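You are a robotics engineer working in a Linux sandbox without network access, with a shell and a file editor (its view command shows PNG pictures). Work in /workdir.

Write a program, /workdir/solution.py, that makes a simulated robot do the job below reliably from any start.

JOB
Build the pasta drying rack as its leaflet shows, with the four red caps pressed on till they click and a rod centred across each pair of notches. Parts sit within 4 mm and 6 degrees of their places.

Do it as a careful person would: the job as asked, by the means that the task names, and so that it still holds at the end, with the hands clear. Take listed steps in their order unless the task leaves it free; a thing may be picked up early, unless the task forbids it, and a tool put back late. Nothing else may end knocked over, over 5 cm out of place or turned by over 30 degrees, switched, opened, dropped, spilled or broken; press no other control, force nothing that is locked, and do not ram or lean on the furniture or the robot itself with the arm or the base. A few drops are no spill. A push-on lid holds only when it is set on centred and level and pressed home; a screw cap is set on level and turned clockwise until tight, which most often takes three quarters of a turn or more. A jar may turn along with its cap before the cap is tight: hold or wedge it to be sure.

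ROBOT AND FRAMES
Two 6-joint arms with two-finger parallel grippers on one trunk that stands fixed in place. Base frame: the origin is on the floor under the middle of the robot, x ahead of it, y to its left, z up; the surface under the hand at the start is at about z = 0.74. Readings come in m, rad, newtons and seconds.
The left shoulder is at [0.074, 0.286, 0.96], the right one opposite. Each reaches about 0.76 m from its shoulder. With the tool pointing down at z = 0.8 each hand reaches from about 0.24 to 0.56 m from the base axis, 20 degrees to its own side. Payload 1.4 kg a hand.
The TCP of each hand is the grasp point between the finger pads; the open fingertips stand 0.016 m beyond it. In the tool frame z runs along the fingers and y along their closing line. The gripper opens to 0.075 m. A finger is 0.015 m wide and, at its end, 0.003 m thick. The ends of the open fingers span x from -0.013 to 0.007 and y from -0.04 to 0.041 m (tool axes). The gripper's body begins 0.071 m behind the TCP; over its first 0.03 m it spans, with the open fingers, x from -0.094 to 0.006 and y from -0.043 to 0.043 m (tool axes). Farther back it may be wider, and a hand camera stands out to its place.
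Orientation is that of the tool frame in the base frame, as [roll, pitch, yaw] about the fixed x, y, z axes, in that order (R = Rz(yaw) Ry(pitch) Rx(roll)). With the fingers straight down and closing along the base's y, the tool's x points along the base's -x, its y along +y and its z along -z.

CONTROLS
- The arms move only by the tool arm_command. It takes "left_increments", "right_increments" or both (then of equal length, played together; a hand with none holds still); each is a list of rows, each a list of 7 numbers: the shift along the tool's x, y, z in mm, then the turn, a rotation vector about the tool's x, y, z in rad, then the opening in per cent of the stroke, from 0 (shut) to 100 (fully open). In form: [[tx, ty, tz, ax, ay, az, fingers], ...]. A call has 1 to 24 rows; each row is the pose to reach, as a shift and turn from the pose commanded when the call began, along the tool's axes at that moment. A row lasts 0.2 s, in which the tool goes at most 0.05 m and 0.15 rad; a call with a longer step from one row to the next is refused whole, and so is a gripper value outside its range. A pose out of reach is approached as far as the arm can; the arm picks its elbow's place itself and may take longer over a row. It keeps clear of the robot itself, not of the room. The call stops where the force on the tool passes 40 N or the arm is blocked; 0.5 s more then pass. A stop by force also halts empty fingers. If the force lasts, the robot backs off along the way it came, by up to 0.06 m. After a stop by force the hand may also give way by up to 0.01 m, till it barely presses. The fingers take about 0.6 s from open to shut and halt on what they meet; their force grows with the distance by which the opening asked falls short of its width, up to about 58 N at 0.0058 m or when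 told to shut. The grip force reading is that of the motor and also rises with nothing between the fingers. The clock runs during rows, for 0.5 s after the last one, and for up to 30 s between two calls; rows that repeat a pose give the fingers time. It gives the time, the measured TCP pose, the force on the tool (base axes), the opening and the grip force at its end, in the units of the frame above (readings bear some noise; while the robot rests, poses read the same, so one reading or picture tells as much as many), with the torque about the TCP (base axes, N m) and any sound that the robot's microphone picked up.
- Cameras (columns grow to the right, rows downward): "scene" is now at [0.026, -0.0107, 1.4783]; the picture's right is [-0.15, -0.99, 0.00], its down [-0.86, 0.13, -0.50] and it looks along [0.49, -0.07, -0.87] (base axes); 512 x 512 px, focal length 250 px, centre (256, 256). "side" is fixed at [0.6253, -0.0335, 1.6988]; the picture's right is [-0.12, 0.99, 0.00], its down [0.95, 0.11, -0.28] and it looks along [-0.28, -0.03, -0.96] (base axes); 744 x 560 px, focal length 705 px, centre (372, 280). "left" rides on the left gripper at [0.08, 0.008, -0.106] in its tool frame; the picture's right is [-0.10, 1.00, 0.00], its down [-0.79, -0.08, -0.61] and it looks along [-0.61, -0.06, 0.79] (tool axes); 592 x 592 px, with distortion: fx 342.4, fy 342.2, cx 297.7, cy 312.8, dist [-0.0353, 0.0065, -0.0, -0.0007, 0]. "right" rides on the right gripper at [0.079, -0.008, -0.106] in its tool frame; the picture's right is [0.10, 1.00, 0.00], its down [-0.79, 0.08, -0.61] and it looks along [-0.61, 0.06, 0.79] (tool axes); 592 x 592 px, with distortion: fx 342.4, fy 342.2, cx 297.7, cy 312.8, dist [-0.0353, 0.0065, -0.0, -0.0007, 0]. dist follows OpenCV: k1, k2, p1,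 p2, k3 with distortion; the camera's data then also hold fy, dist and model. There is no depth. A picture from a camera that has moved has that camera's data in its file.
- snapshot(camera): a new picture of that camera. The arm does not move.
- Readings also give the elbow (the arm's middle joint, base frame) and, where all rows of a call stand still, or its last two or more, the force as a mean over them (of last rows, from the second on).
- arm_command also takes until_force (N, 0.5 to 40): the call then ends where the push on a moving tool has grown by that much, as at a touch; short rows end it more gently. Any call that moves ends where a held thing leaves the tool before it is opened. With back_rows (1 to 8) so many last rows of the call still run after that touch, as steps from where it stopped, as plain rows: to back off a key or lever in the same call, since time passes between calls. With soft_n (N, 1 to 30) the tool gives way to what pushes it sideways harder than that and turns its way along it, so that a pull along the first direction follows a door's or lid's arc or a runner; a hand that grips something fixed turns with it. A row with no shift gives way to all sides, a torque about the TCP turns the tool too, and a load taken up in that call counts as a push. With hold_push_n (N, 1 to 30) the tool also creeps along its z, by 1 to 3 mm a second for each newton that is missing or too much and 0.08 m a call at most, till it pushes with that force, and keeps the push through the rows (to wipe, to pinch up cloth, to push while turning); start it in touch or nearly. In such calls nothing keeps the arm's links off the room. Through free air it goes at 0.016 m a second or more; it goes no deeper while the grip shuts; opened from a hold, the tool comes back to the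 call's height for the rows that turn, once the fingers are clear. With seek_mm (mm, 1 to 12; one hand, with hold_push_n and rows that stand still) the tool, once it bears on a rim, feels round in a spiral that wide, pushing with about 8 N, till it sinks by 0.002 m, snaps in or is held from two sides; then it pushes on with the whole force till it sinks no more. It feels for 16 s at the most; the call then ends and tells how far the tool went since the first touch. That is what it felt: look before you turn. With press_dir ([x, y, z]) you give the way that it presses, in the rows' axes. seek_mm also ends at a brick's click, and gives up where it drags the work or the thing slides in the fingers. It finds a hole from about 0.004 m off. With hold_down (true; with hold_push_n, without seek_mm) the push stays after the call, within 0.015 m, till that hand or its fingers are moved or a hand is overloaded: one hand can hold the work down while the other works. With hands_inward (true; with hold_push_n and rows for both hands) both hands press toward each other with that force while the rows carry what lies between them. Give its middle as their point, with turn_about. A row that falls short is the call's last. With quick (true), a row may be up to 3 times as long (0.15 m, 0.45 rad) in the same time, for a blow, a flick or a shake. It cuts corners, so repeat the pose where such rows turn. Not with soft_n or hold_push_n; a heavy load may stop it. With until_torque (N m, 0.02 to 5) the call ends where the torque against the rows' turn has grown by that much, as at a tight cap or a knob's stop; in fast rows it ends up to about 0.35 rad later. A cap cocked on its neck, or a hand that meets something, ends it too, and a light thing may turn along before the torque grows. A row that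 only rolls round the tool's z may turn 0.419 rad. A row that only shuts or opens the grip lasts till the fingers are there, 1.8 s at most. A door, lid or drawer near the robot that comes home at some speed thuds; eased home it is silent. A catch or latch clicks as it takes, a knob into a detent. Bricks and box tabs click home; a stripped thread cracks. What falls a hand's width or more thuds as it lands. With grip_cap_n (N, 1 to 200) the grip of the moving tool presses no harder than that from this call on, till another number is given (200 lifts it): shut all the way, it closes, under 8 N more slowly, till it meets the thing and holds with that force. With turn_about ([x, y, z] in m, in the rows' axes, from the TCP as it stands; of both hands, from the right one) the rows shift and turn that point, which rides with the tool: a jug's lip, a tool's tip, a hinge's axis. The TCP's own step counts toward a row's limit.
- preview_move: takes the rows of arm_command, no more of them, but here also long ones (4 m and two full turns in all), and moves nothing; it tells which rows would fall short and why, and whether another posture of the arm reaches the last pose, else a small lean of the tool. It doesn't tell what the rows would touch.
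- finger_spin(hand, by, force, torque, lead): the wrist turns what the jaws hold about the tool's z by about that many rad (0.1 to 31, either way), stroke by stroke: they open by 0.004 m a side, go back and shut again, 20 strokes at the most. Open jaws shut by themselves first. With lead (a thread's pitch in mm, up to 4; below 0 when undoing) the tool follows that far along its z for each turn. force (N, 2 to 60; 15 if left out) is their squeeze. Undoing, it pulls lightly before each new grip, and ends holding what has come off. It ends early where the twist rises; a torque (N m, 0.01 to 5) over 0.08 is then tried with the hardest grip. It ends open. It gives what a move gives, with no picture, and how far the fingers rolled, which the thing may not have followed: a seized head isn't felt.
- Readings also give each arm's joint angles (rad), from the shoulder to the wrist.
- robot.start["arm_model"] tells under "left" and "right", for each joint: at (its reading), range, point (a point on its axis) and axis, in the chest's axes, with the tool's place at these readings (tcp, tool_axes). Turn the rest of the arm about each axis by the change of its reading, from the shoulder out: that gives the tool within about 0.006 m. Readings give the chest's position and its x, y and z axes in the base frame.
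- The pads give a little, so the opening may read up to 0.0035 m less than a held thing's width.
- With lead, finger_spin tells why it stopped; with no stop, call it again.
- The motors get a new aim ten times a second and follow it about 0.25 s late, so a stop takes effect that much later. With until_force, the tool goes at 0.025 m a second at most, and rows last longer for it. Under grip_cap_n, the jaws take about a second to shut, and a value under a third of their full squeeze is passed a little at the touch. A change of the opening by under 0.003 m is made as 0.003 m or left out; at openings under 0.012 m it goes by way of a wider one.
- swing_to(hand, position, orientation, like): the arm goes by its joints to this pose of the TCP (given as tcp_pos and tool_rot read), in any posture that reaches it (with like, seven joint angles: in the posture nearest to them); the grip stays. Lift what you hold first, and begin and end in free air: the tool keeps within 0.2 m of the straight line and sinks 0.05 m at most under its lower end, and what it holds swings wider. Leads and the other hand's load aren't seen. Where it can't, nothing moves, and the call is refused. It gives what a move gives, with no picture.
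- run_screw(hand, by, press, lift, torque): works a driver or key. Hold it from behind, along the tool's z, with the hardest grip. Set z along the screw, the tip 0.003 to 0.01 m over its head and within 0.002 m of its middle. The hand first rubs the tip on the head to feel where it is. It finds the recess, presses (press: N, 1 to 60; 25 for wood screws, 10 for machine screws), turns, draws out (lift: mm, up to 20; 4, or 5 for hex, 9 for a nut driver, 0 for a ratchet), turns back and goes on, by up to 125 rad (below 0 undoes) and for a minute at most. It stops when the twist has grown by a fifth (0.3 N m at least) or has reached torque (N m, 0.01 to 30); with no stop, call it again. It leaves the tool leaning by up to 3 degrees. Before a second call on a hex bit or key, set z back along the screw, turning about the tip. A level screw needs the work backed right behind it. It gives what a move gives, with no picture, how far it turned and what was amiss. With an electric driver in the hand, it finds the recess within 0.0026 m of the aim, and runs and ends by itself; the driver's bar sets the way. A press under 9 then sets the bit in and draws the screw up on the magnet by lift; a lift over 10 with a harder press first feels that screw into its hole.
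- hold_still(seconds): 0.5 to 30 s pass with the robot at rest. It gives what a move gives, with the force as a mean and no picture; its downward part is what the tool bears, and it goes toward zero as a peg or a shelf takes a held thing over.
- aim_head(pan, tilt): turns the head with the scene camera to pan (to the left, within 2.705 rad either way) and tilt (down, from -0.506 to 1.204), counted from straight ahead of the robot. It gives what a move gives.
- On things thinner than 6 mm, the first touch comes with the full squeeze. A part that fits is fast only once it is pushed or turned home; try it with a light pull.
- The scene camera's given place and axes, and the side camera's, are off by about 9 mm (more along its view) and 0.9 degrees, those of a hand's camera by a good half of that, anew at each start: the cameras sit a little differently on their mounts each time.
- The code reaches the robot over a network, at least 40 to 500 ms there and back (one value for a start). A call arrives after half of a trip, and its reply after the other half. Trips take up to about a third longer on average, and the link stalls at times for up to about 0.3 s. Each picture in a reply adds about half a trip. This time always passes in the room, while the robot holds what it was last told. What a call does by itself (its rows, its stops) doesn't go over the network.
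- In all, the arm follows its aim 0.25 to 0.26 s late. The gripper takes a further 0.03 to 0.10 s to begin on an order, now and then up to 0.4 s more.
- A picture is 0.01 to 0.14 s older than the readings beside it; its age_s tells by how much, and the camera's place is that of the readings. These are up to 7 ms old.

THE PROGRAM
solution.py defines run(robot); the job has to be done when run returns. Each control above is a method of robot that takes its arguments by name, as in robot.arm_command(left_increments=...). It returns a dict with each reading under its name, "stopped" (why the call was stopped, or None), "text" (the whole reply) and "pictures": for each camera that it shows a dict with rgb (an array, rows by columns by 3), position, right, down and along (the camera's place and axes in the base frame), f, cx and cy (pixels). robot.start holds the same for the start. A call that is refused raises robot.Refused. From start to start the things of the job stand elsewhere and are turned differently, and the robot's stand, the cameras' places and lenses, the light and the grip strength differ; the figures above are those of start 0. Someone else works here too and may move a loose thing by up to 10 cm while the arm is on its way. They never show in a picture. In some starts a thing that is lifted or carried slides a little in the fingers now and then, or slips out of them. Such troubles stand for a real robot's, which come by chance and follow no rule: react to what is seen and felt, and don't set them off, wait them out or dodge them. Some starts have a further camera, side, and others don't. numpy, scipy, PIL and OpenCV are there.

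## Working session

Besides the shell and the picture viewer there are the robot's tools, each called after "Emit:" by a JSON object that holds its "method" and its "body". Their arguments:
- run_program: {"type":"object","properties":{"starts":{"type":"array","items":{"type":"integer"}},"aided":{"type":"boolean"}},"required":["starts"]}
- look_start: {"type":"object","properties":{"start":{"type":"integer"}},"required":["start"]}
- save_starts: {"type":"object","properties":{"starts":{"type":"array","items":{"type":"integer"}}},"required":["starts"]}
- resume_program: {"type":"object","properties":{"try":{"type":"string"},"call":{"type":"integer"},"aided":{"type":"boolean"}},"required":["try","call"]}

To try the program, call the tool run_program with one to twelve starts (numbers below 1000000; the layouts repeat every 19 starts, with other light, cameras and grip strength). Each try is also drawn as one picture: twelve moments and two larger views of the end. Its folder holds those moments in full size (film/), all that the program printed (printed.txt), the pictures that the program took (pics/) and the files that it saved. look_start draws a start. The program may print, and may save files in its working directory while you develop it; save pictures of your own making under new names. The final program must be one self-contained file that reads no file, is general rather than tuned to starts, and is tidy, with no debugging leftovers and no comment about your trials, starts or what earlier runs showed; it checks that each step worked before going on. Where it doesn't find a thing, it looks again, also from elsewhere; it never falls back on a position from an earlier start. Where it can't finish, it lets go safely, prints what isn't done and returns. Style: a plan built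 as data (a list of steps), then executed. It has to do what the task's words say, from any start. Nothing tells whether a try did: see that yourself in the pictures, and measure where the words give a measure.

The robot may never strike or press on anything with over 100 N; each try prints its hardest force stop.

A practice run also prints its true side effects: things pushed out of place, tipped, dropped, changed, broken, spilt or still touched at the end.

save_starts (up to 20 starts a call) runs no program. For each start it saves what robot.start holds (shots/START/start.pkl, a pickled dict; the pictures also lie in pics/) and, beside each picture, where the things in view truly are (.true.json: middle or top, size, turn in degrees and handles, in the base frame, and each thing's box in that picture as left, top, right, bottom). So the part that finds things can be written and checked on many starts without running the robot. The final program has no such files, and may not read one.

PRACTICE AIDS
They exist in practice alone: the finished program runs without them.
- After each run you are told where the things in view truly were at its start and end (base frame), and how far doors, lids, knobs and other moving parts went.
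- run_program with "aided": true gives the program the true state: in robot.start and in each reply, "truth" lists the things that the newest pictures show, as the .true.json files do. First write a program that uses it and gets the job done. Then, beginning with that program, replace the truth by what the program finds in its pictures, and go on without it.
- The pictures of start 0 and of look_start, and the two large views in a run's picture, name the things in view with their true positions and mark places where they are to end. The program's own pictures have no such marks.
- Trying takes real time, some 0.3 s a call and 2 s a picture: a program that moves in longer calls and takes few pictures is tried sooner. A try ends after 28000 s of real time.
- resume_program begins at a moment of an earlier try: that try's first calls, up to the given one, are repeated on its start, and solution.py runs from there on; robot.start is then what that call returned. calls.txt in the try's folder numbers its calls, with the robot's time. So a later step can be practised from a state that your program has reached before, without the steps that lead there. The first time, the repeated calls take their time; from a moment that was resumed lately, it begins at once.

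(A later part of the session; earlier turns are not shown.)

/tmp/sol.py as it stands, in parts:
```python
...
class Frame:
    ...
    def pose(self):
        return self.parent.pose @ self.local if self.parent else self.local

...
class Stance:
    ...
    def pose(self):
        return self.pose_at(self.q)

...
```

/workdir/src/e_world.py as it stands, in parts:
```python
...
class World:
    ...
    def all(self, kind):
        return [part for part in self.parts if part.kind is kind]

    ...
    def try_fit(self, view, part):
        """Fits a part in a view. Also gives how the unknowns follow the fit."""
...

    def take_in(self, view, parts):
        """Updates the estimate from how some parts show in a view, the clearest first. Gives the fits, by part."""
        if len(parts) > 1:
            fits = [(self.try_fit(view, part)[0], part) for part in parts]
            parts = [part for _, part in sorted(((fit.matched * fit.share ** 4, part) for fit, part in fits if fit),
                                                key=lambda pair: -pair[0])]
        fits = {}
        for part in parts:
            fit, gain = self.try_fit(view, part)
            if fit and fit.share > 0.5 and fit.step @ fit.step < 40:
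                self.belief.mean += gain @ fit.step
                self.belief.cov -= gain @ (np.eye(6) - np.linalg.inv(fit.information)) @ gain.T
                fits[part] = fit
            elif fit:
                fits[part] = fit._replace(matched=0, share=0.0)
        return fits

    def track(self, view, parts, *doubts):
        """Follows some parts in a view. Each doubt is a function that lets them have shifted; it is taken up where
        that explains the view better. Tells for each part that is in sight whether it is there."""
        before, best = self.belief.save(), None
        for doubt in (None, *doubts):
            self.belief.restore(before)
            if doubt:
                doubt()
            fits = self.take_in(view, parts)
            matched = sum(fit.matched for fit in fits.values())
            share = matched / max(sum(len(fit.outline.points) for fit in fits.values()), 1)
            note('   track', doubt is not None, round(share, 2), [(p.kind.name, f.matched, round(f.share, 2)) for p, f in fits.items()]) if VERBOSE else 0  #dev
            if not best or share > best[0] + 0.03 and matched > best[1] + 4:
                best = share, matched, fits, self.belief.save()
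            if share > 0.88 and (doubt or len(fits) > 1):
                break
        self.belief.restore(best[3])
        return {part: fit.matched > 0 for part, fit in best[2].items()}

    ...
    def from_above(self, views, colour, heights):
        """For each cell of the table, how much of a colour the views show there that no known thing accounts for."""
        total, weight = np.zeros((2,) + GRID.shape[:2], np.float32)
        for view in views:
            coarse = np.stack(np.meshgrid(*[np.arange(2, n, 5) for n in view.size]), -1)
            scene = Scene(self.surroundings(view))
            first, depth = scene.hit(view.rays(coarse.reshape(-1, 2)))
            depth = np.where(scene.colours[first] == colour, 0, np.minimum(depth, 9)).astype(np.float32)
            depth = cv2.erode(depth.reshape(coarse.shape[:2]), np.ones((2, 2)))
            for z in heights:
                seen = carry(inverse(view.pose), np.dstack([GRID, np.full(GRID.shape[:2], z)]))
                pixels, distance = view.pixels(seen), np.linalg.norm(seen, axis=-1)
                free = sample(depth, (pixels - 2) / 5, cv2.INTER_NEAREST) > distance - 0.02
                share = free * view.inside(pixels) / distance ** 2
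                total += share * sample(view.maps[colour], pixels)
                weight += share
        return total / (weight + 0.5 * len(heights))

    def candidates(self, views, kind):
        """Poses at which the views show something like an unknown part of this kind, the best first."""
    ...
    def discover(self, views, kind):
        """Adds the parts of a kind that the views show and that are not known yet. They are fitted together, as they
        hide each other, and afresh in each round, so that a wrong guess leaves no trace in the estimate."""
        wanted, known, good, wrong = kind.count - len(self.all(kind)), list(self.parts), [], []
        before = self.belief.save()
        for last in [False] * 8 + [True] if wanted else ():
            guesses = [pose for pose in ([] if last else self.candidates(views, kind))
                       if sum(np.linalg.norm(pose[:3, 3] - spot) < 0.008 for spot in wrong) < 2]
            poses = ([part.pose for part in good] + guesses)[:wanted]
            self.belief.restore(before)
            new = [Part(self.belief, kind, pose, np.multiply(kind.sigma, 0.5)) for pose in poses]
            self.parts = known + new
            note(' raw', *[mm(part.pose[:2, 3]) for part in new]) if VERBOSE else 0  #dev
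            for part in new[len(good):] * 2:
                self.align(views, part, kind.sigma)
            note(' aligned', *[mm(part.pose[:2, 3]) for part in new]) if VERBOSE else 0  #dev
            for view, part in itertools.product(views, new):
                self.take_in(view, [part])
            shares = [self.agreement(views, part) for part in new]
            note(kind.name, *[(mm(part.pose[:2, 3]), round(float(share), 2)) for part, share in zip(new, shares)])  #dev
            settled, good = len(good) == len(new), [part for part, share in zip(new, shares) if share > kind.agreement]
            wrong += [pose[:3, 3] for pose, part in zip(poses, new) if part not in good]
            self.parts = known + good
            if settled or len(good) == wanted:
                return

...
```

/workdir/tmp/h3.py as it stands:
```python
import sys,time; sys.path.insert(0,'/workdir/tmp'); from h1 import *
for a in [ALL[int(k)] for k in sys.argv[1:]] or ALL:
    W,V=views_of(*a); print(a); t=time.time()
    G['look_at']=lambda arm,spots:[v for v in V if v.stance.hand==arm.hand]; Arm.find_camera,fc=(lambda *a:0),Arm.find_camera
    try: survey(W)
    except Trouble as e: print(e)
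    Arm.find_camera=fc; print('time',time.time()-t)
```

```bash
cd /workdir; python3 - <<'E'
p='src/e_world.py'; s=open(p).read()
old=s[s.index("    def take_in(self, view, parts):"):s.index("            fit, gain = self.try_fit(view, part)")]
new='''    def take_in(self, views, parts):
        """Updates the estimate from how some parts show in some views, the clearest first. Gives the fits, by part."""
        sights, fits = list(itertools.product(views, parts)), {}
        if len(sights) > 1:
            first = {sight: self.try_fit(*sight)[0] for sight in sights}
            sights = sorted(filter(first.get, sights), key=lambda sight: -first[sight].matched * first[sight].share ** 4)
        for view, part in sights:
'''
s=s.replace(old,new)
s=s.replace("fits = self.take_in(view, parts)","fits = self.take_in([view], parts)")
s=s.replace('''            for view, part in itertools.product(views, new):
                self.take_in(view, [part])
''','''            self.take_in(views, new)
''')
s=s.replace('''            for view in views:
                self.take_in(view, [part])
''','''            self.take_in(views, [part])
''')
s=s.replace('''            guesses = [pose for pose in ([] if last else self.candidates(views, kind))
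                       if sum(np.linalg.norm(pose[:3, 3] - spot) < 0.008 for spot in wrong) < 2]
''','''            taken = wrong + 2 * [part.pose[:3, 3] for part in self.all(kind)]
            guesses = [pose for pose in ([] if last else self.candidates(views, kind))
                       if sum(np.linalg.norm(pose[:3, 3] - spot) < 0.01 for spot in taken) < 2]
''')
open(p,'w').write(s)
E
(python3 tmp/h3.py 0 1 2 3 4 5 6 7 8 9 > tmp/a.txt & python3 tmp/h3.py 10 11 12 13 14 15 16 17 18 > tmp/b.txt; wait); cat tmp/a.txt tmp/b.txt | python3 -c "
import sys,re
for l in sys.stdin:
    l=l.strip()
    if l.startswith('(\'0'): print(); print(l[2:13],end=' ')
    elif 'truth' in l:
        T=re.findall(r'(\w+)\[(.*?)\]',l[4:]); print('err',*['%s %.1f'%(k,max([max(map(abs,eval(v))) for n,v in T if n==k and max(map(abs,eval(v)))<15])) for k in ('rail','rod','post','cap')],end=' ')
    elif re.match(r'\[0\] (rail|rod|post|cap)',l): v=[float(x) for x in re.findall(r'\], ([\d.]+)\)',l)]; print(l.split()[1][:2]+'%d'%(100*min(v)),end=' ')
    elif l.startswith('time'): print(l[:9],end='')
    elif not l.startswith('[0]'): print(l,end=' ')
"
```

```text
022_start1' ra87 ro75 po69 ca67 ca66 ca97 err rail 0.4 rod 1.5 post 0.9 cap 1.2 time 47.3
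022_start2' ra88 ro75 po65 ca65 ca65 ca100 err rail 1.0 rod 1.0 post 1.6 cap 1.8 time 53.5
022_start3' ra86 ro77 po70 ca70 ca70 ca99 err rail 1.3 rod 1.5 post 1.5 cap 1.4 time 59.5
022_start4' ra87 ro74 po71 ca64 ca64 ca99 err rail 1.0 rod 1.9 post 1.9 cap 2.4 time 56.5
022_start5' ra89 ro78 po67 ca70 ca70 ca99 err rail 0.3 rod 1.0 post 0.9 cap 1.4 time 53.8
022_start6' ra88 ro72 po67 ca68 ca68 ca99 err rail 1.4 rod 2.0 post 1.8 cap 2.1 time 55.3
027_start7' ra81 ro78 po77 ca68 ca68 ca98 err rail 0.6 rod 1.5 post 1.4 cap 1.8 time 52.2
027_start8' ra89 ro73 po70 ca63 ca64 ca99 err rail 0.8 rod 1.5 post 0.5 cap 0.8 time 48.2
027_start10 ra87 ro80 po69 ca73 ca73 ca98 err rail 2.1 rod 3.1 post 2.7 cap 3.2 time 44.2
027_start11 ra85 ro71 po69 ca67 ca67 ca96 err rail 0.9 rod 1.9 post 2.1 cap 2.0 time 29.1
027_start12 ra88 ro77 po69 ca66 ca66 ca97 err rail 0.6 rod 1.0 post 1.0 cap 1.0 time 47.0
027_start13 ra89 ro78 po70 ca72 ca72 ca100 err rail 1.1 rod 0.8 post 1.5 cap 2.3 time 52.5
027_start14 ra84 ro79 po66 ca68 ca68 ca98 err rail 2.1 rod 1.5 post 1.3 cap 2.1 time 60.3
027_start15 ra88 ro69 po67 ca65 ca65 ca99 err rail 0.5 rod 1.7 post 0.6 cap 1.0 time 52.4
027_start16 ra88 ro72 po63 ca70 ca70 ca93 err rail 1.2 rod 3.3 post 2.2 cap 1.8 time 52.1
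027_start17 ra86 ro77 po70 ca66 ca66 ca98 err rail 0.4 rod 1.5 post 0.7 cap 1.5 time 51.0
027_start8' ra92 ro75 po72 ca65 ca65 ca100 err rail 0.8 rod 1.8 post 0.7 cap 1.0 time 51.1
027_start8' ra90 ro71 po71 ca62 ca62 ca100 err rail 0.8 rod 1.7 post 0.8 cap 1.0 time 50.3
027_start15 ra89 ro68 po68 ca73 ca73 ca99 err rail 0.4 rod 1.5 post 0.5 cap 1.0 time 47.7
```

```bash
cd /workdir; ls; wc -l src/*; cat build.py
```

```text
build.py
pics
replay.py
runs
shots
solution.py
src
start0
tmp
   158 src/a_geom.py
   163 src/b_shapes.py
   146 src/c_belief.py
   246 src/d_view.py
   286 src/e_world.py
    69 src/exp_common.py
   251 src/f_arm.py
    94 src/g_grasp.py
    95 src/h_search.py
   312 src/i_handle.py
    67 src/x_dev.py
   159 src/y_steps.py
    62 src/z_plan.py
    10 src/zz_dev.py
  2118 total
"""build.py [final] [resume=RUN:STEP] [stop=N] [out=file]"""
import glob, sys, re
def source(final=False):
    files = sorted(f for f in glob.glob('/workdir/src/*.py') if 'exp_common' not in f and not (final and f.endswith('_dev.py')))
    text = '\n'.join(open(f).read() for f in files)
    if final:
        text = ''.join(l for l in text.splitlines(True) if not l.rstrip().endswith('#dev'))
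        text = text.replace(' if not RESUME else None', '')
    return text
if __name__ == '__main__':
    a = dict(x.split('=') if '=' in x else (x, 1) for x in sys.argv[1:])
    text = source('final' in a)
    if 'resume' in a:
        run, step = a['resume'].split(':'); path = '/workdir/runs/%s/state%02d.pkl' % (run, int(step))
        text = text.replace('RESUME = None', 'RESUME = (%r, %d)' % (path, int(step)))
        print([l for l in open('/workdir/runs/%s/notes.txt' % run) if '===== %d ' % int(step) in l])
    if 'stop' in a: text = text.replace('STOP_AT = 99', 'STOP_AT = %s' % a['stop'])
    compile(text, 'solution.py', 'exec'); open(a.get('out', '/workdir/solution.py'), 'w').write(text); print(len(text.splitlines()), 'lines')
```

```bash
cd /workdir/src; cat a_geom.py b_shapes.py c_belief.py
```

```text
"""Builds the pasta drying rack: posts into the base, rails onto the posts, caps onto the pins, rods into the notches.

The hand cameras find the parts. One Kalman filter holds the parts' poses together with the errors of the arms'
readings, so every move is aimed by what was last seen, and every step is checked in a new picture.
"""
import itertools
from collections import namedtuple
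from contextlib import suppress
from functools import cached_property, partial

import cv2
import numpy as np
from scipy import ndimage
from scipy.sparse.csgraph import dijkstra
from scipy.spatial import ConvexHull

# ---------------------------------------------------------------- poses

UP = np.array([0.0, 0.0, 1.0])


def unit(v):
    return v / np.maximum(np.linalg.norm(v, axis=-1, keepdims=True), 1e-12)


def skew(v):
    return np.array([[0, -v[2], v[1]], [v[2], 0, -v[0]], [-v[1], v[0], 0]])


def shift(x=0.0, y=0.0, z=0.0):
    pose = np.eye(4)
    pose[:3, 3] = x, y, z
    return pose


def turn(axis, angle):
    """Rotation about the x (0), y (1) or z (2) axis."""
    pose, i, j = np.eye(4), (axis + 1) % 3, (axis + 2) % 3
    pose[i, i] = pose[j, j] = np.cos(angle)
    pose[j, i] = np.sin(angle)
    pose[i, j] = -pose[j, i]
    return pose


def twist(v):
    """The pose with shift v[:3] and rotation vector v[3:]."""
    pose = shift(*v[:3])
    pose[:3, :3] = cv2.Rodrigues(np.array(v[3:], float))[0]
    return pose


def untwist(pose):
    r = pose[:3, :3]
    axis = np.array([r[2, 1] - r[1, 2], r[0, 2] - r[2, 0], r[1, 0] - r[0, 1]]) / 2
    return np.r_[pose[:3, 3], unit(axis) * np.arctan2(np.linalg.norm(axis), (np.trace(r) - 1) / 2)]


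def inverse(pose):
    out = np.eye(4)
    out[:3, :3] = pose[:3, :3].T
    out[:3, 3] = -pose[:3, 3] @ pose[:3, :3]
    return out


def carry(pose, points):
    return np.asarray(points) @ pose[:3, :3].T + pose[:3, 3]


def adjoint(pose):
    """Takes a small motion given in a frame's own axes to the same motion about the world's origin."""
    out = np.zeros((6, 6))
    out[:3, :3] = out[3:, 3:] = pose[:3, :3]
    out[:3, 3:] = skew(pose[:3, 3]) @ pose[:3, :3]
    return out


def from_reading(position, angles):
    return shift(*position) @ turn(2, angles[2]) @ turn(1, angles[1]) @ turn(0, angles[0])


def to_angles(pose):
    return [np.arctan2(pose[2, 1], pose[2, 2]), -np.arcsin(pose[2, 0]), np.arctan2(pose[1, 0], pose[0, 0])]


def heading(v):
    return np.arctan2(v[1], v[0])


def hand_pose(position, yaw, tilt):
    """The tool at a position, facing yaw, its fingers tilted forward from straight down."""
    return shift(*position) @ turn(2, yaw) @ turn(1, np.pi - tilt)


# ---------------------------------------------------------------- arm kinematics

SIDE = {'left': -1, 'right': 1}
JOINT_RANGE = np.array([[-2.58, 3.0], [-1.535, 2.059], [0.035, 3.054], [-1.535, 1.535], [0.035, 3.106],
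                        [-2.059, 2.059]])
SHOULDER_OFFSET, UPPER_ARM, FOREARM, FOREARM_OFFSET, WRIST_DROP = 0.02, 0.264, 0.245, 0.06, 0.074
WRIST_TO_TCP = np.array([0.044, 0.0, 0.1663])


def arm_root(hand):
    return shift(0.06, -0.3 * SIDE[hand], 0.96)


def links(hand, q):
    """The frames after each of the six joints, then the tool's."""
    side = SIDE[hand]
    steps = [turn(2, side * q[0]),
             shift(x=SHOULDER_OFFSET) @ turn(1, q[1]),
             shift(z=UPPER_ARM) @ turn(1, q[2] - np.pi / 2),
             shift(FOREARM, 0, FOREARM_OFFSET) @ turn(1, q[3] - np.pi / 2),
             shift(z=-WRIST_DROP) @ turn(0, side * (np.pi / 2 - q[4])),
             turn(2, -side * q[5]),
             turn(1, np.pi) @ shift(*WRIST_TO_TCP)]
    return list(itertools.accumulate(steps, np.matmul, initial=arm_root(hand)))[1:]


def joint_motions(hand, frames):
    """One column a joint: the motion about the world's origin that a turn of it gives."""
    side = SIDE[hand]
    axes = np.array([sign * frame[:3, k] for frame, k, sign in
                     zip(frames, (2, 1, 1, 1, 0, 2), (side, 1, 1, 1, -side, -side))])
    return np.vstack([np.cross([frame[:3, 3] for frame in frames[:6]], axes).T, axes.T])


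def point_motions(hand, q, point):
    """How a point that rides with the tool moves with each joint."""
    motions = joint_motions(hand, links(hand, q))
    return motions[:3] - skew(point) @ motions[3:]


def joints_for(hand, pose):
    """The joint angles for a tool pose, elbow up, or None beyond reach."""
    side = SIDE[hand]
    wrist = carry(pose, -WRIST_TO_TCP) - arm_root(hand)[:3, 3]
    azimuth = heading(wrist)
    m = turn(2, -azimuth) @ pose @ turn(1, np.pi)
    pitch, lean, roll = np.arctan2(m[0, 2], m[2, 2]), -np.arcsin(np.clip(m[1, 2], -1, 1)), np.arctan2(m[1, 0], m[1, 1])
    out = np.hypot(*wrist[:2]) - SHOULDER_OFFSET + WRIST_DROP * np.sin(pitch)
    up = wrist[2] + WRIST_DROP * np.cos(pitch)
    lower = np.hypot(FOREARM, FOREARM_OFFSET)
    cosine = (out ** 2 + up ** 2 - UPPER_ARM ** 2 - lower ** 2) / (2 * UPPER_ARM * lower)
    if abs(cosine) >= 1:
        return None
    bend = np.arccos(cosine)
    q1 = np.arctan2(out, up) - np.arctan2(lower * np.sin(bend), UPPER_ARM + lower * cosine)
    q2 = bend + np.arctan2(FOREARM_OFFSET, FOREARM)
    return np.array([side * azimuth, q1, q2, pitch - q1 - q2 + np.pi, np.pi / 2 - side * lean, -side * roll])


def joint_room(q):
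    """How far the joints are from their limits and the elbow from being stretched out."""
    if q is None:
        return -1.0
    return min((q - JOINT_RANGE[:, 0]).min(), (JOINT_RANGE[:, 1] - q).min(), (q[2] - 0.5) / 2)


# ---------------------------------------------------------------- shapes

TAN, RED, BROWN, BRIGHT, NEAR_TAN, NEAR_RED, OTHER = range(7)


class Solid:
    """A convex piece: corners for its outline, face planes for rays and gaps, and points on its skin."""

    def __init__(self, corners, every=1, spacing=0.007):
        self.corners = np.array(corners, float)
        hull = ConvexHull(self.corners[::every])
        self.planes = np.unique(hull.equations.round(6), axis=0)
        skin = []
        for a, b, c in hull.points[hull.simplices]:
            n = int(max(np.linalg.norm(b - a), np.linalg.norm(c - a), np.linalg.norm(c - b)) / spacing) + 1
            u, v = np.nonzero(np.add.outer(np.arange(n + 1), np.arange(n + 1)) <= n)
            skin.append(a + np.outer(u / n, b - a) + np.outer(v / n, c - a))
        skin = np.vstack(skin)
        skin = skin[np.argsort(-np.linalg.norm(skin - skin.mean(0), axis=1))]
        self.skin = skin[np.unique(np.floor(skin / spacing), axis=0, return_index=True)[1]]


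class Shape:
    """A thing of one colour, made of convex pieces, with round holes (x, y, z, radius) in its top."""

    def __init__(self, colour, solids, holes=()):
        self.colour, self.solids, self.holes = colour, solids, holes
        self.planes = np.vstack([solid.planes for solid in solids])
        self.starts = np.cumsum([0] + [len(solid.planes) for solid in solids[:-1]])
        self.skin = np.vstack([solid.skin for solid in solids])
        self.corners = np.vstack([solid.corners for solid in solids])


def box(xs, ys, zs, spacing=0.007):
    return Solid(list(itertools.product(xs, ys, zs)), spacing=spacing)


def circle(radius, z=0.0, n=48):
    angles = np.arange(n) * 2 * np.pi / n
    return np.c_[radius * np.cos(angles), radius * np.sin(angles), np.full(n, z)]


def lathe(*profile, centre=(0, 0, 0), spacing=0.007):
    """A turned piece with (radius, z) along its profile."""
    return Solid(np.vstack([circle(radius, z) for radius, z in profile]) + centre, 4, spacing)


def tube(radius, low, high):
    return lathe(*[(radius, z) for z in np.linspace(low, high, 5)])


# The base's origin is the middle of its top, a post's its lower shoulder, a rail's and a cap's the middle of the
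# underside, a rod's its middle. Posts, caps and rods have their axis along z, rails and the base their length along y.
TABLE_Z = 0.74
BASE_HEIGHT, HOLE_X, HOLE_Y = 0.028, 0.052, 0.110
TENON, POST_BODY, PIN = 0.021, 0.150, 0.034
POST_RADIUS, PIN_RADIUS = 0.009, 0.004
RAIL_HEIGHT, NOTCH_FLOOR, NOTCH_PITCH, NOTCH_WIDTH, CHAMFER = 0.022, 0.011, 0.033, 0.0134, 0.0015
NOTCHES = NOTCH_PITCH * (np.arange(6) - 2.5)
CAP_RADIUS, CAP_HEIGHT = 0.0109, 0.0205
ROD_RADIUS, ROD_LENGTH = 0.006, 0.19
CORNERS = [(x * HOLE_X, y * HOLE_Y) for x, y in ((1, 1), (1, -1), (-1, 1), (-1, -1))]


def tooth(low, high):
    """The stretch of a rail between two notches, or between a notch and the rail's end."""
    tops = [y if abs(y) > HOLE_Y else y + inward * CHAMFER for y, inward in ((low, 1), (high, -1))]
    section = [(y, z) for y in (low, high) for z in (0.0, RAIL_HEIGHT - CHAMFER)] + [(y, RAIL_HEIGHT) for y in tops]
    return Solid([(x, y, z) for x in (-0.01, 0.01) for y, z in section])


def rail_solids():
    walls = np.r_[-0.122, np.add.outer(NOTCHES, [-NOTCH_WIDTH / 2, NOTCH_WIDTH / 2]).ravel(), 0.122]
    return [box((-0.01, 0.01), (-0.122, 0.122), (0, NOTCH_FLOOR))] + [tooth(*ends) for ends in walls.reshape(-1, 2)]


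BASE = Shape(BROWN, [box((-0.07, 0.07), (-0.128, 0.128), (-BASE_HEIGHT, 0), 0.03)],
             [(x, y, 0.0, 0.006) for x, y in CORNERS])
POST = Shape(TAN, [tube(POST_RADIUS, 0, POST_BODY),
                   lathe((0.0045, -TENON), (0.0059, -TENON + 0.002), (0.0059, 0)),
                   lathe((PIN_RADIUS, POST_BODY), (PIN_RADIUS, POST_BODY + PIN - 0.003), (0.002, POST_BODY + PIN))])
RAIL = Shape(BROWN, rail_solids(), [(0.0, y, RAIL_HEIGHT, 0.0044) for y in (-HOLE_Y, HOLE_Y)])
CAP = Shape(RED, [lathe((CAP_RADIUS, 0), (CAP_RADIUS, 0.016), (0.0096, 0.0192), (0.006, 0.0202), (0.002, CAP_HEIGHT))])
ROD = Shape(TAN, [tube(ROD_RADIUS, -ROD_LENGTH / 2, ROD_LENGTH / 2)])

# A finger in the tool's axes, its inner face at y = 0: (z, x of its far edge, thickness) from the tip back.
FINGER_SECTIONS = [(0.016, -0.005, 0.003), (-0.0105, -0.026, 0.0075), (-0.03, -0.05, 0.0155), (-0.042, -0.094, 0.021),
                   (-0.068, -0.094, 0.026)]
FINGER_TIPS = np.array([[0.0065, -0.039, 0.016], [0.0065, 0.039, 0.016]])
STROKE = 0.075


def finger(side):
    pieces = zip(FINGER_SECTIONS, FINGER_SECTIONS[1:])
    return Shape(OTHER, [Solid([(x, side * y, z) for z, far, thick in ends for x in (far, 0.007) for y in (0, thick)],
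                               spacing=0.005 if ends[0][0] > 0 else 0.01) for ends in pieces])


FINGERS = {side: finger(side) for side in (-1, 1)}
PALM = Shape(OTHER, [box((-0.1, 0.007), (-0.043, 0.043), (-0.095, -0.062), 0.012),
                     lathe((0.031, -0.2), (0.031, -0.095), centre=(-0.044, 0, 0), spacing=0.02)])
CAMERA = Shape(OTHER, [Solid(carry(shift(0.087, 0, -0.115) @ turn(1, -0.66),
                                   list(itertools.product((-0.013, 0.013), (-0.022, 0.022), (-0.013, 0.013))))),
                       box((-0.02, 0.07), (-0.012, 0.012), (-0.122, -0.106), 0.012)])
WRIST = Shape(OTHER, [box((-0.035, 0.09), (-0.035, 0.035), (-0.108, 0.035), 0.025)])
LOWER_ARM = Shape(OTHER, [box((-0.03, FOREARM), (-0.035, 0.035), (0.0, 0.095), 0.03)])
UPPER_LINK = Shape(OTHER, [box((-0.04, 0.04), (-0.04, 0.04), (0, UPPER_ARM), 1.0)])
SIGHT_LINE = np.linspace([0.07, 0, -0.09], [0.04, 0, -0.04], 8)
TABLE = Shape(OTHER, [box((0, 1.2), (-1, 1), (0.6, TABLE_Z), 1.0)])
TRUNK = Shape(OTHER, [box((-0.08, 0.178), (-0.46, 0.46), (0.79, 0.86), 1.0)])
NECK = Shape(OTHER, [lathe((0.05, 0.86), (0.05, 1.5), spacing=1.0)])
PEDESTAL = Shape(OTHER, [lathe((0.06, -0.1), (0.06, 0.04), spacing=1.0)])
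# The room that the leaflet takes where it leans behind the base, and the two bars of the rods' cradle.
LEAFLET = Shape(OTHER, [Solid([(x, y, z) for y in (-0.2, 0.3) for x, z in ((0.19, 0), (0.36, 0.3), (0.36, 0))], 1, 1.0)])
CRADLE = Shape(OTHER, [box((x - 0.006, x + 0.006), (-0.08, 0.08), (0, 0.017), 1.0) for x in (-0.06, 0.06)])


def arm_pieces(hand, q, opening, tool=None):
    """The shapes of a hand and its lower arm, each with its pose."""
    frames = links(hand, q)
    tool = frames[-1] if tool is None else tool
    return [(FINGERS[side], tool @ shift(y=side * opening / 2)) for side in FINGERS] + [
        (PALM, tool), (CAMERA, tool), (WRIST, frames[3]), (LOWER_ARM, frames[2])]


class Scene:
    """Shapes at their poses, to cast rays at and to measure gaps to."""

    def __init__(self, pieces):
        self.pieces = pieces
        self.colours = np.array([shape.colour for shape, _ in pieces] + [OTHER])

    @cached_property
    def boxes(self):
        corners = [carry(pose, shape.corners) for shape, pose in self.pieces]
        return np.array([points.min(0) for points in corners]), np.array([points.max(0) for points in corners])

    def hit(self, rays):
        """For each ray from the origin the number of the piece that it meets first (-1 for none), and how far off."""
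        first, distance = np.full(len(rays), -1), np.full(len(rays), np.inf)
        for number, (shape, pose) in enumerate(self.pieces):
            planes = (shape.planes @ inverse(pose)).astype(np.float32)
            slope = planes[:, :3] @ rays.T.astype(np.float32) + 1e-12
            reach = -planes[:, 3:] / slope
            enter = np.maximum.reduceat(np.where(slope < 0, reach, -np.inf), shape.starts)
            leave = np.minimum.reduceat(np.where(slope > 0, reach, np.inf), shape.starts)
            enter = np.where((enter < leave) & (enter > 0), enter, np.inf).min(0)
            first, distance = np.where(enter < distance, number, first), np.minimum(enter, distance)
        return first, distance

    def gap(self, points, enough=0.03):
        """The least distance of the points from the pieces, if it is less than enough."""
        lows, highs = self.boxes
        for k in np.nonzero((lows < points.max(0) + enough).all(1) & (highs > points.min(0) - enough).all(1))[0]:
            reach = max(enough, 0.0)
            near = points[((points > lows[k] - reach) & (points < highs[k] + reach)).all(1)]
            if len(near):
                shape, pose = self.pieces[k]
                planes = shape.planes @ inverse(pose)
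                enough = min(enough, np.maximum.reduceat(planes[:, :3] @ near.T + planes[:, 3:], shape.starts).min())
        return enough


# ---------------------------------------------------------------- the estimate

def covariance(sigma):
    """From standard deviations, or from a matrix whose columns are the independent errors."""
    return np.diag(np.square(sigma)) if np.ndim(sigma) == 1 else sigma @ sigma.T


class Belief:
    """A Kalman filter over blocks of unknowns."""

    def __init__(self):
        self.mean, self.cov = np.zeros(0), np.zeros((0, 0))

    def save(self):
        return self.mean.copy(), self.cov.copy()

    def restore(self, saved):
        self.mean, self.cov = (array.copy() for array in saved)

    def block(self, sigma):
        """Adds unknowns of mean zero and gives their indices."""
        index = len(self.mean) + np.arange(len(sigma))
        self.mean, self.cov = np.pad(self.mean, (0, len(sigma))), np.pad(self.cov, (0, len(sigma)))
        self.cov[index, index] = np.square(sigma)
        return index

    def remake(self, index, source, sigma):
        """Lets a block's error be a linear function of the present errors (rows of source), plus new noise."""
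        cross = source @ self.cov
        self.cov[index, :], self.cov[:, index] = cross, cross.T
        self.cov[np.ix_(index, index)] = cross @ source.T + covariance(sigma)

    def fade(self, index, keep, sigma):
        """Keeps a share of what is known of a block, and adds new noise."""
        self.mean[index] *= keep
        self.remake(index, np.eye(len(self.mean))[index] * np.reshape(keep, (-1, 1)), sigma)

    def observe(self, misfit, rounds=3):
        """Takes in measurements: misfit() gives their errors in standard deviations, and the errors' derivatives."""
        prior = self.mean.copy()
        for _ in range(rounds):
            error, slope = misfit()
            cross = self.cov @ slope.T
            gain = np.linalg.solve(slope @ cross + np.eye(len(error)), cross.T).T
            self.mean = prior + gain @ (slope @ (self.mean - prior) - error)
        self.cov -= gain @ cross.T
        self.cov = (self.cov + self.cov.T) / 2

    def tie(self, first, point, second, target, sigma):
        """States that a point of one frame lies at a point of another, within sigma along the other's axes."""
        def misfit():
            (a, slope_a), (b, slope_b) = first.linearised(), second.linearised()
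            at = carry(a, point)
            slope = b[:3, :3].T @ np.c_[np.eye(3), -skew(at)] @ (slope_a - slope_b)
            return (carry(inverse(b), at) - target) / sigma, slope / np.reshape(sigma, (3, 1))
        self.observe(misfit, 2)


class Frame:
    """A pose, known more or less well, relative to a parent frame or to the world."""

    def __init__(self, belief, parent, local, sigma):
        self.belief, self.index = belief, belief.block(np.zeros(6))
        self.put(parent, local, sigma)

    def put(self, parent, local, sigma):
        """Starts afresh from this guess."""
        self.parent, self.anchor = parent, local
        self.belief.fade(self.index, 0.0, sigma)

    def loosen(self, sigma, by=0.0):
        self.belief.fade(self.index, 1.0, sigma)
        self.belief.mean[self.index] += by

    def hand_over(self, parent, sigma):
        """Stays where it is, but goes with another parent from now on."""
        pose, slope = self.linearised()
        above, slope_above = parent.linearised() if parent else (np.eye(4), 0.0)
        self.parent, self.anchor = parent, inverse(above) @ pose
        self.belief.mean[self.index] = 0
        self.belief.remake(self.index, adjoint(inverse(pose)) @ (slope - slope_above), sigma)

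    @property
    def local(self):
        return self.anchor @ twist(self.belief.mean[self.index])

    @property
    def pose(self):
        return self.parent.pose @ self.local if self.parent else self.local

    def linearised(self):
        """The pose, and how it moves about the world's origin with each unknown."""
        above, slope = self.parent.linearised() if self.parent else (np.eye(4), np.zeros((6, len(self.belief.mean))))
        pose = above @ self.local
        slope[:, self.index] += adjoint(pose)
        return pose, slope


JOINT_PLAY = np.array([0.0025, 0.0015, 0.0015, 0.0015, 0.0015, 0.0015])
MID_POSTURE = np.array([0.5, 0.4, 1.4, 1.0, 1.57, 0.3])


class Stance:
    """Where a tool truly is at given joint readings. The joints have offsets, scale errors and play."""

    def __init__(self, belief, hand, q, errors=None):
        self.belief, self.hand, self.q = belief, hand, q
        self.errors = errors or (Frame(belief, None, arm_root(hand), [0.004, 0.004, 0.004, 0.015, 0.025, 0.002]),
                                 belief.block(np.full(6, 0.04)), belief.block(np.full(6, 0.015)))
        self.play = belief.block(JOINT_PLAY)

    def move_to(self, q):
        keep = np.exp(-np.abs(q - self.q) / 0.02 - np.abs(q - self.q).max() / 0.3)
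        self.belief.fade(self.play, keep, JOINT_PLAY * np.sqrt(1 - keep ** 2))
        self.q = q

    def true_joints(self, q):
        _, offset, scale = self.errors
        mean = self.belief.mean
        return q + mean[offset] + mean[scale] * (q - MID_POSTURE) + mean[self.play]

    def pose_at(self, q):
        return self.errors[0].pose @ inverse(arm_root(self.hand)) @ links(self.hand, self.true_joints(q))[-1]

    def readings_for(self, pose):
        """The joint readings at which the tool truly has this pose, or None beyond reach."""
        true = joints_for(self.hand, arm_root(self.hand) @ inverse(self.errors[0].pose) @ pose)
        if true is None:
            return None
        return MID_POSTURE + (true - self.true_joints(MID_POSTURE)) / (1 + self.belief.mean[self.errors[2]])

    @property
    def pose(self):
        return self.pose_at(self.q)

    def linearised(self):
        root, offset, scale = self.errors
        pose, slope = root.linearised()
        lean = pose @ inverse(arm_root(self.hand))
        frames = links(self.hand, self.true_joints(self.q))
        motions = adjoint(lean) @ joint_motions(self.hand, frames)
        slope[:, offset] = slope[:, self.play] = motions
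        slope[:, scale] = motions * (self.q - MID_POSTURE)
        return lean @ frames[-1], slope
```

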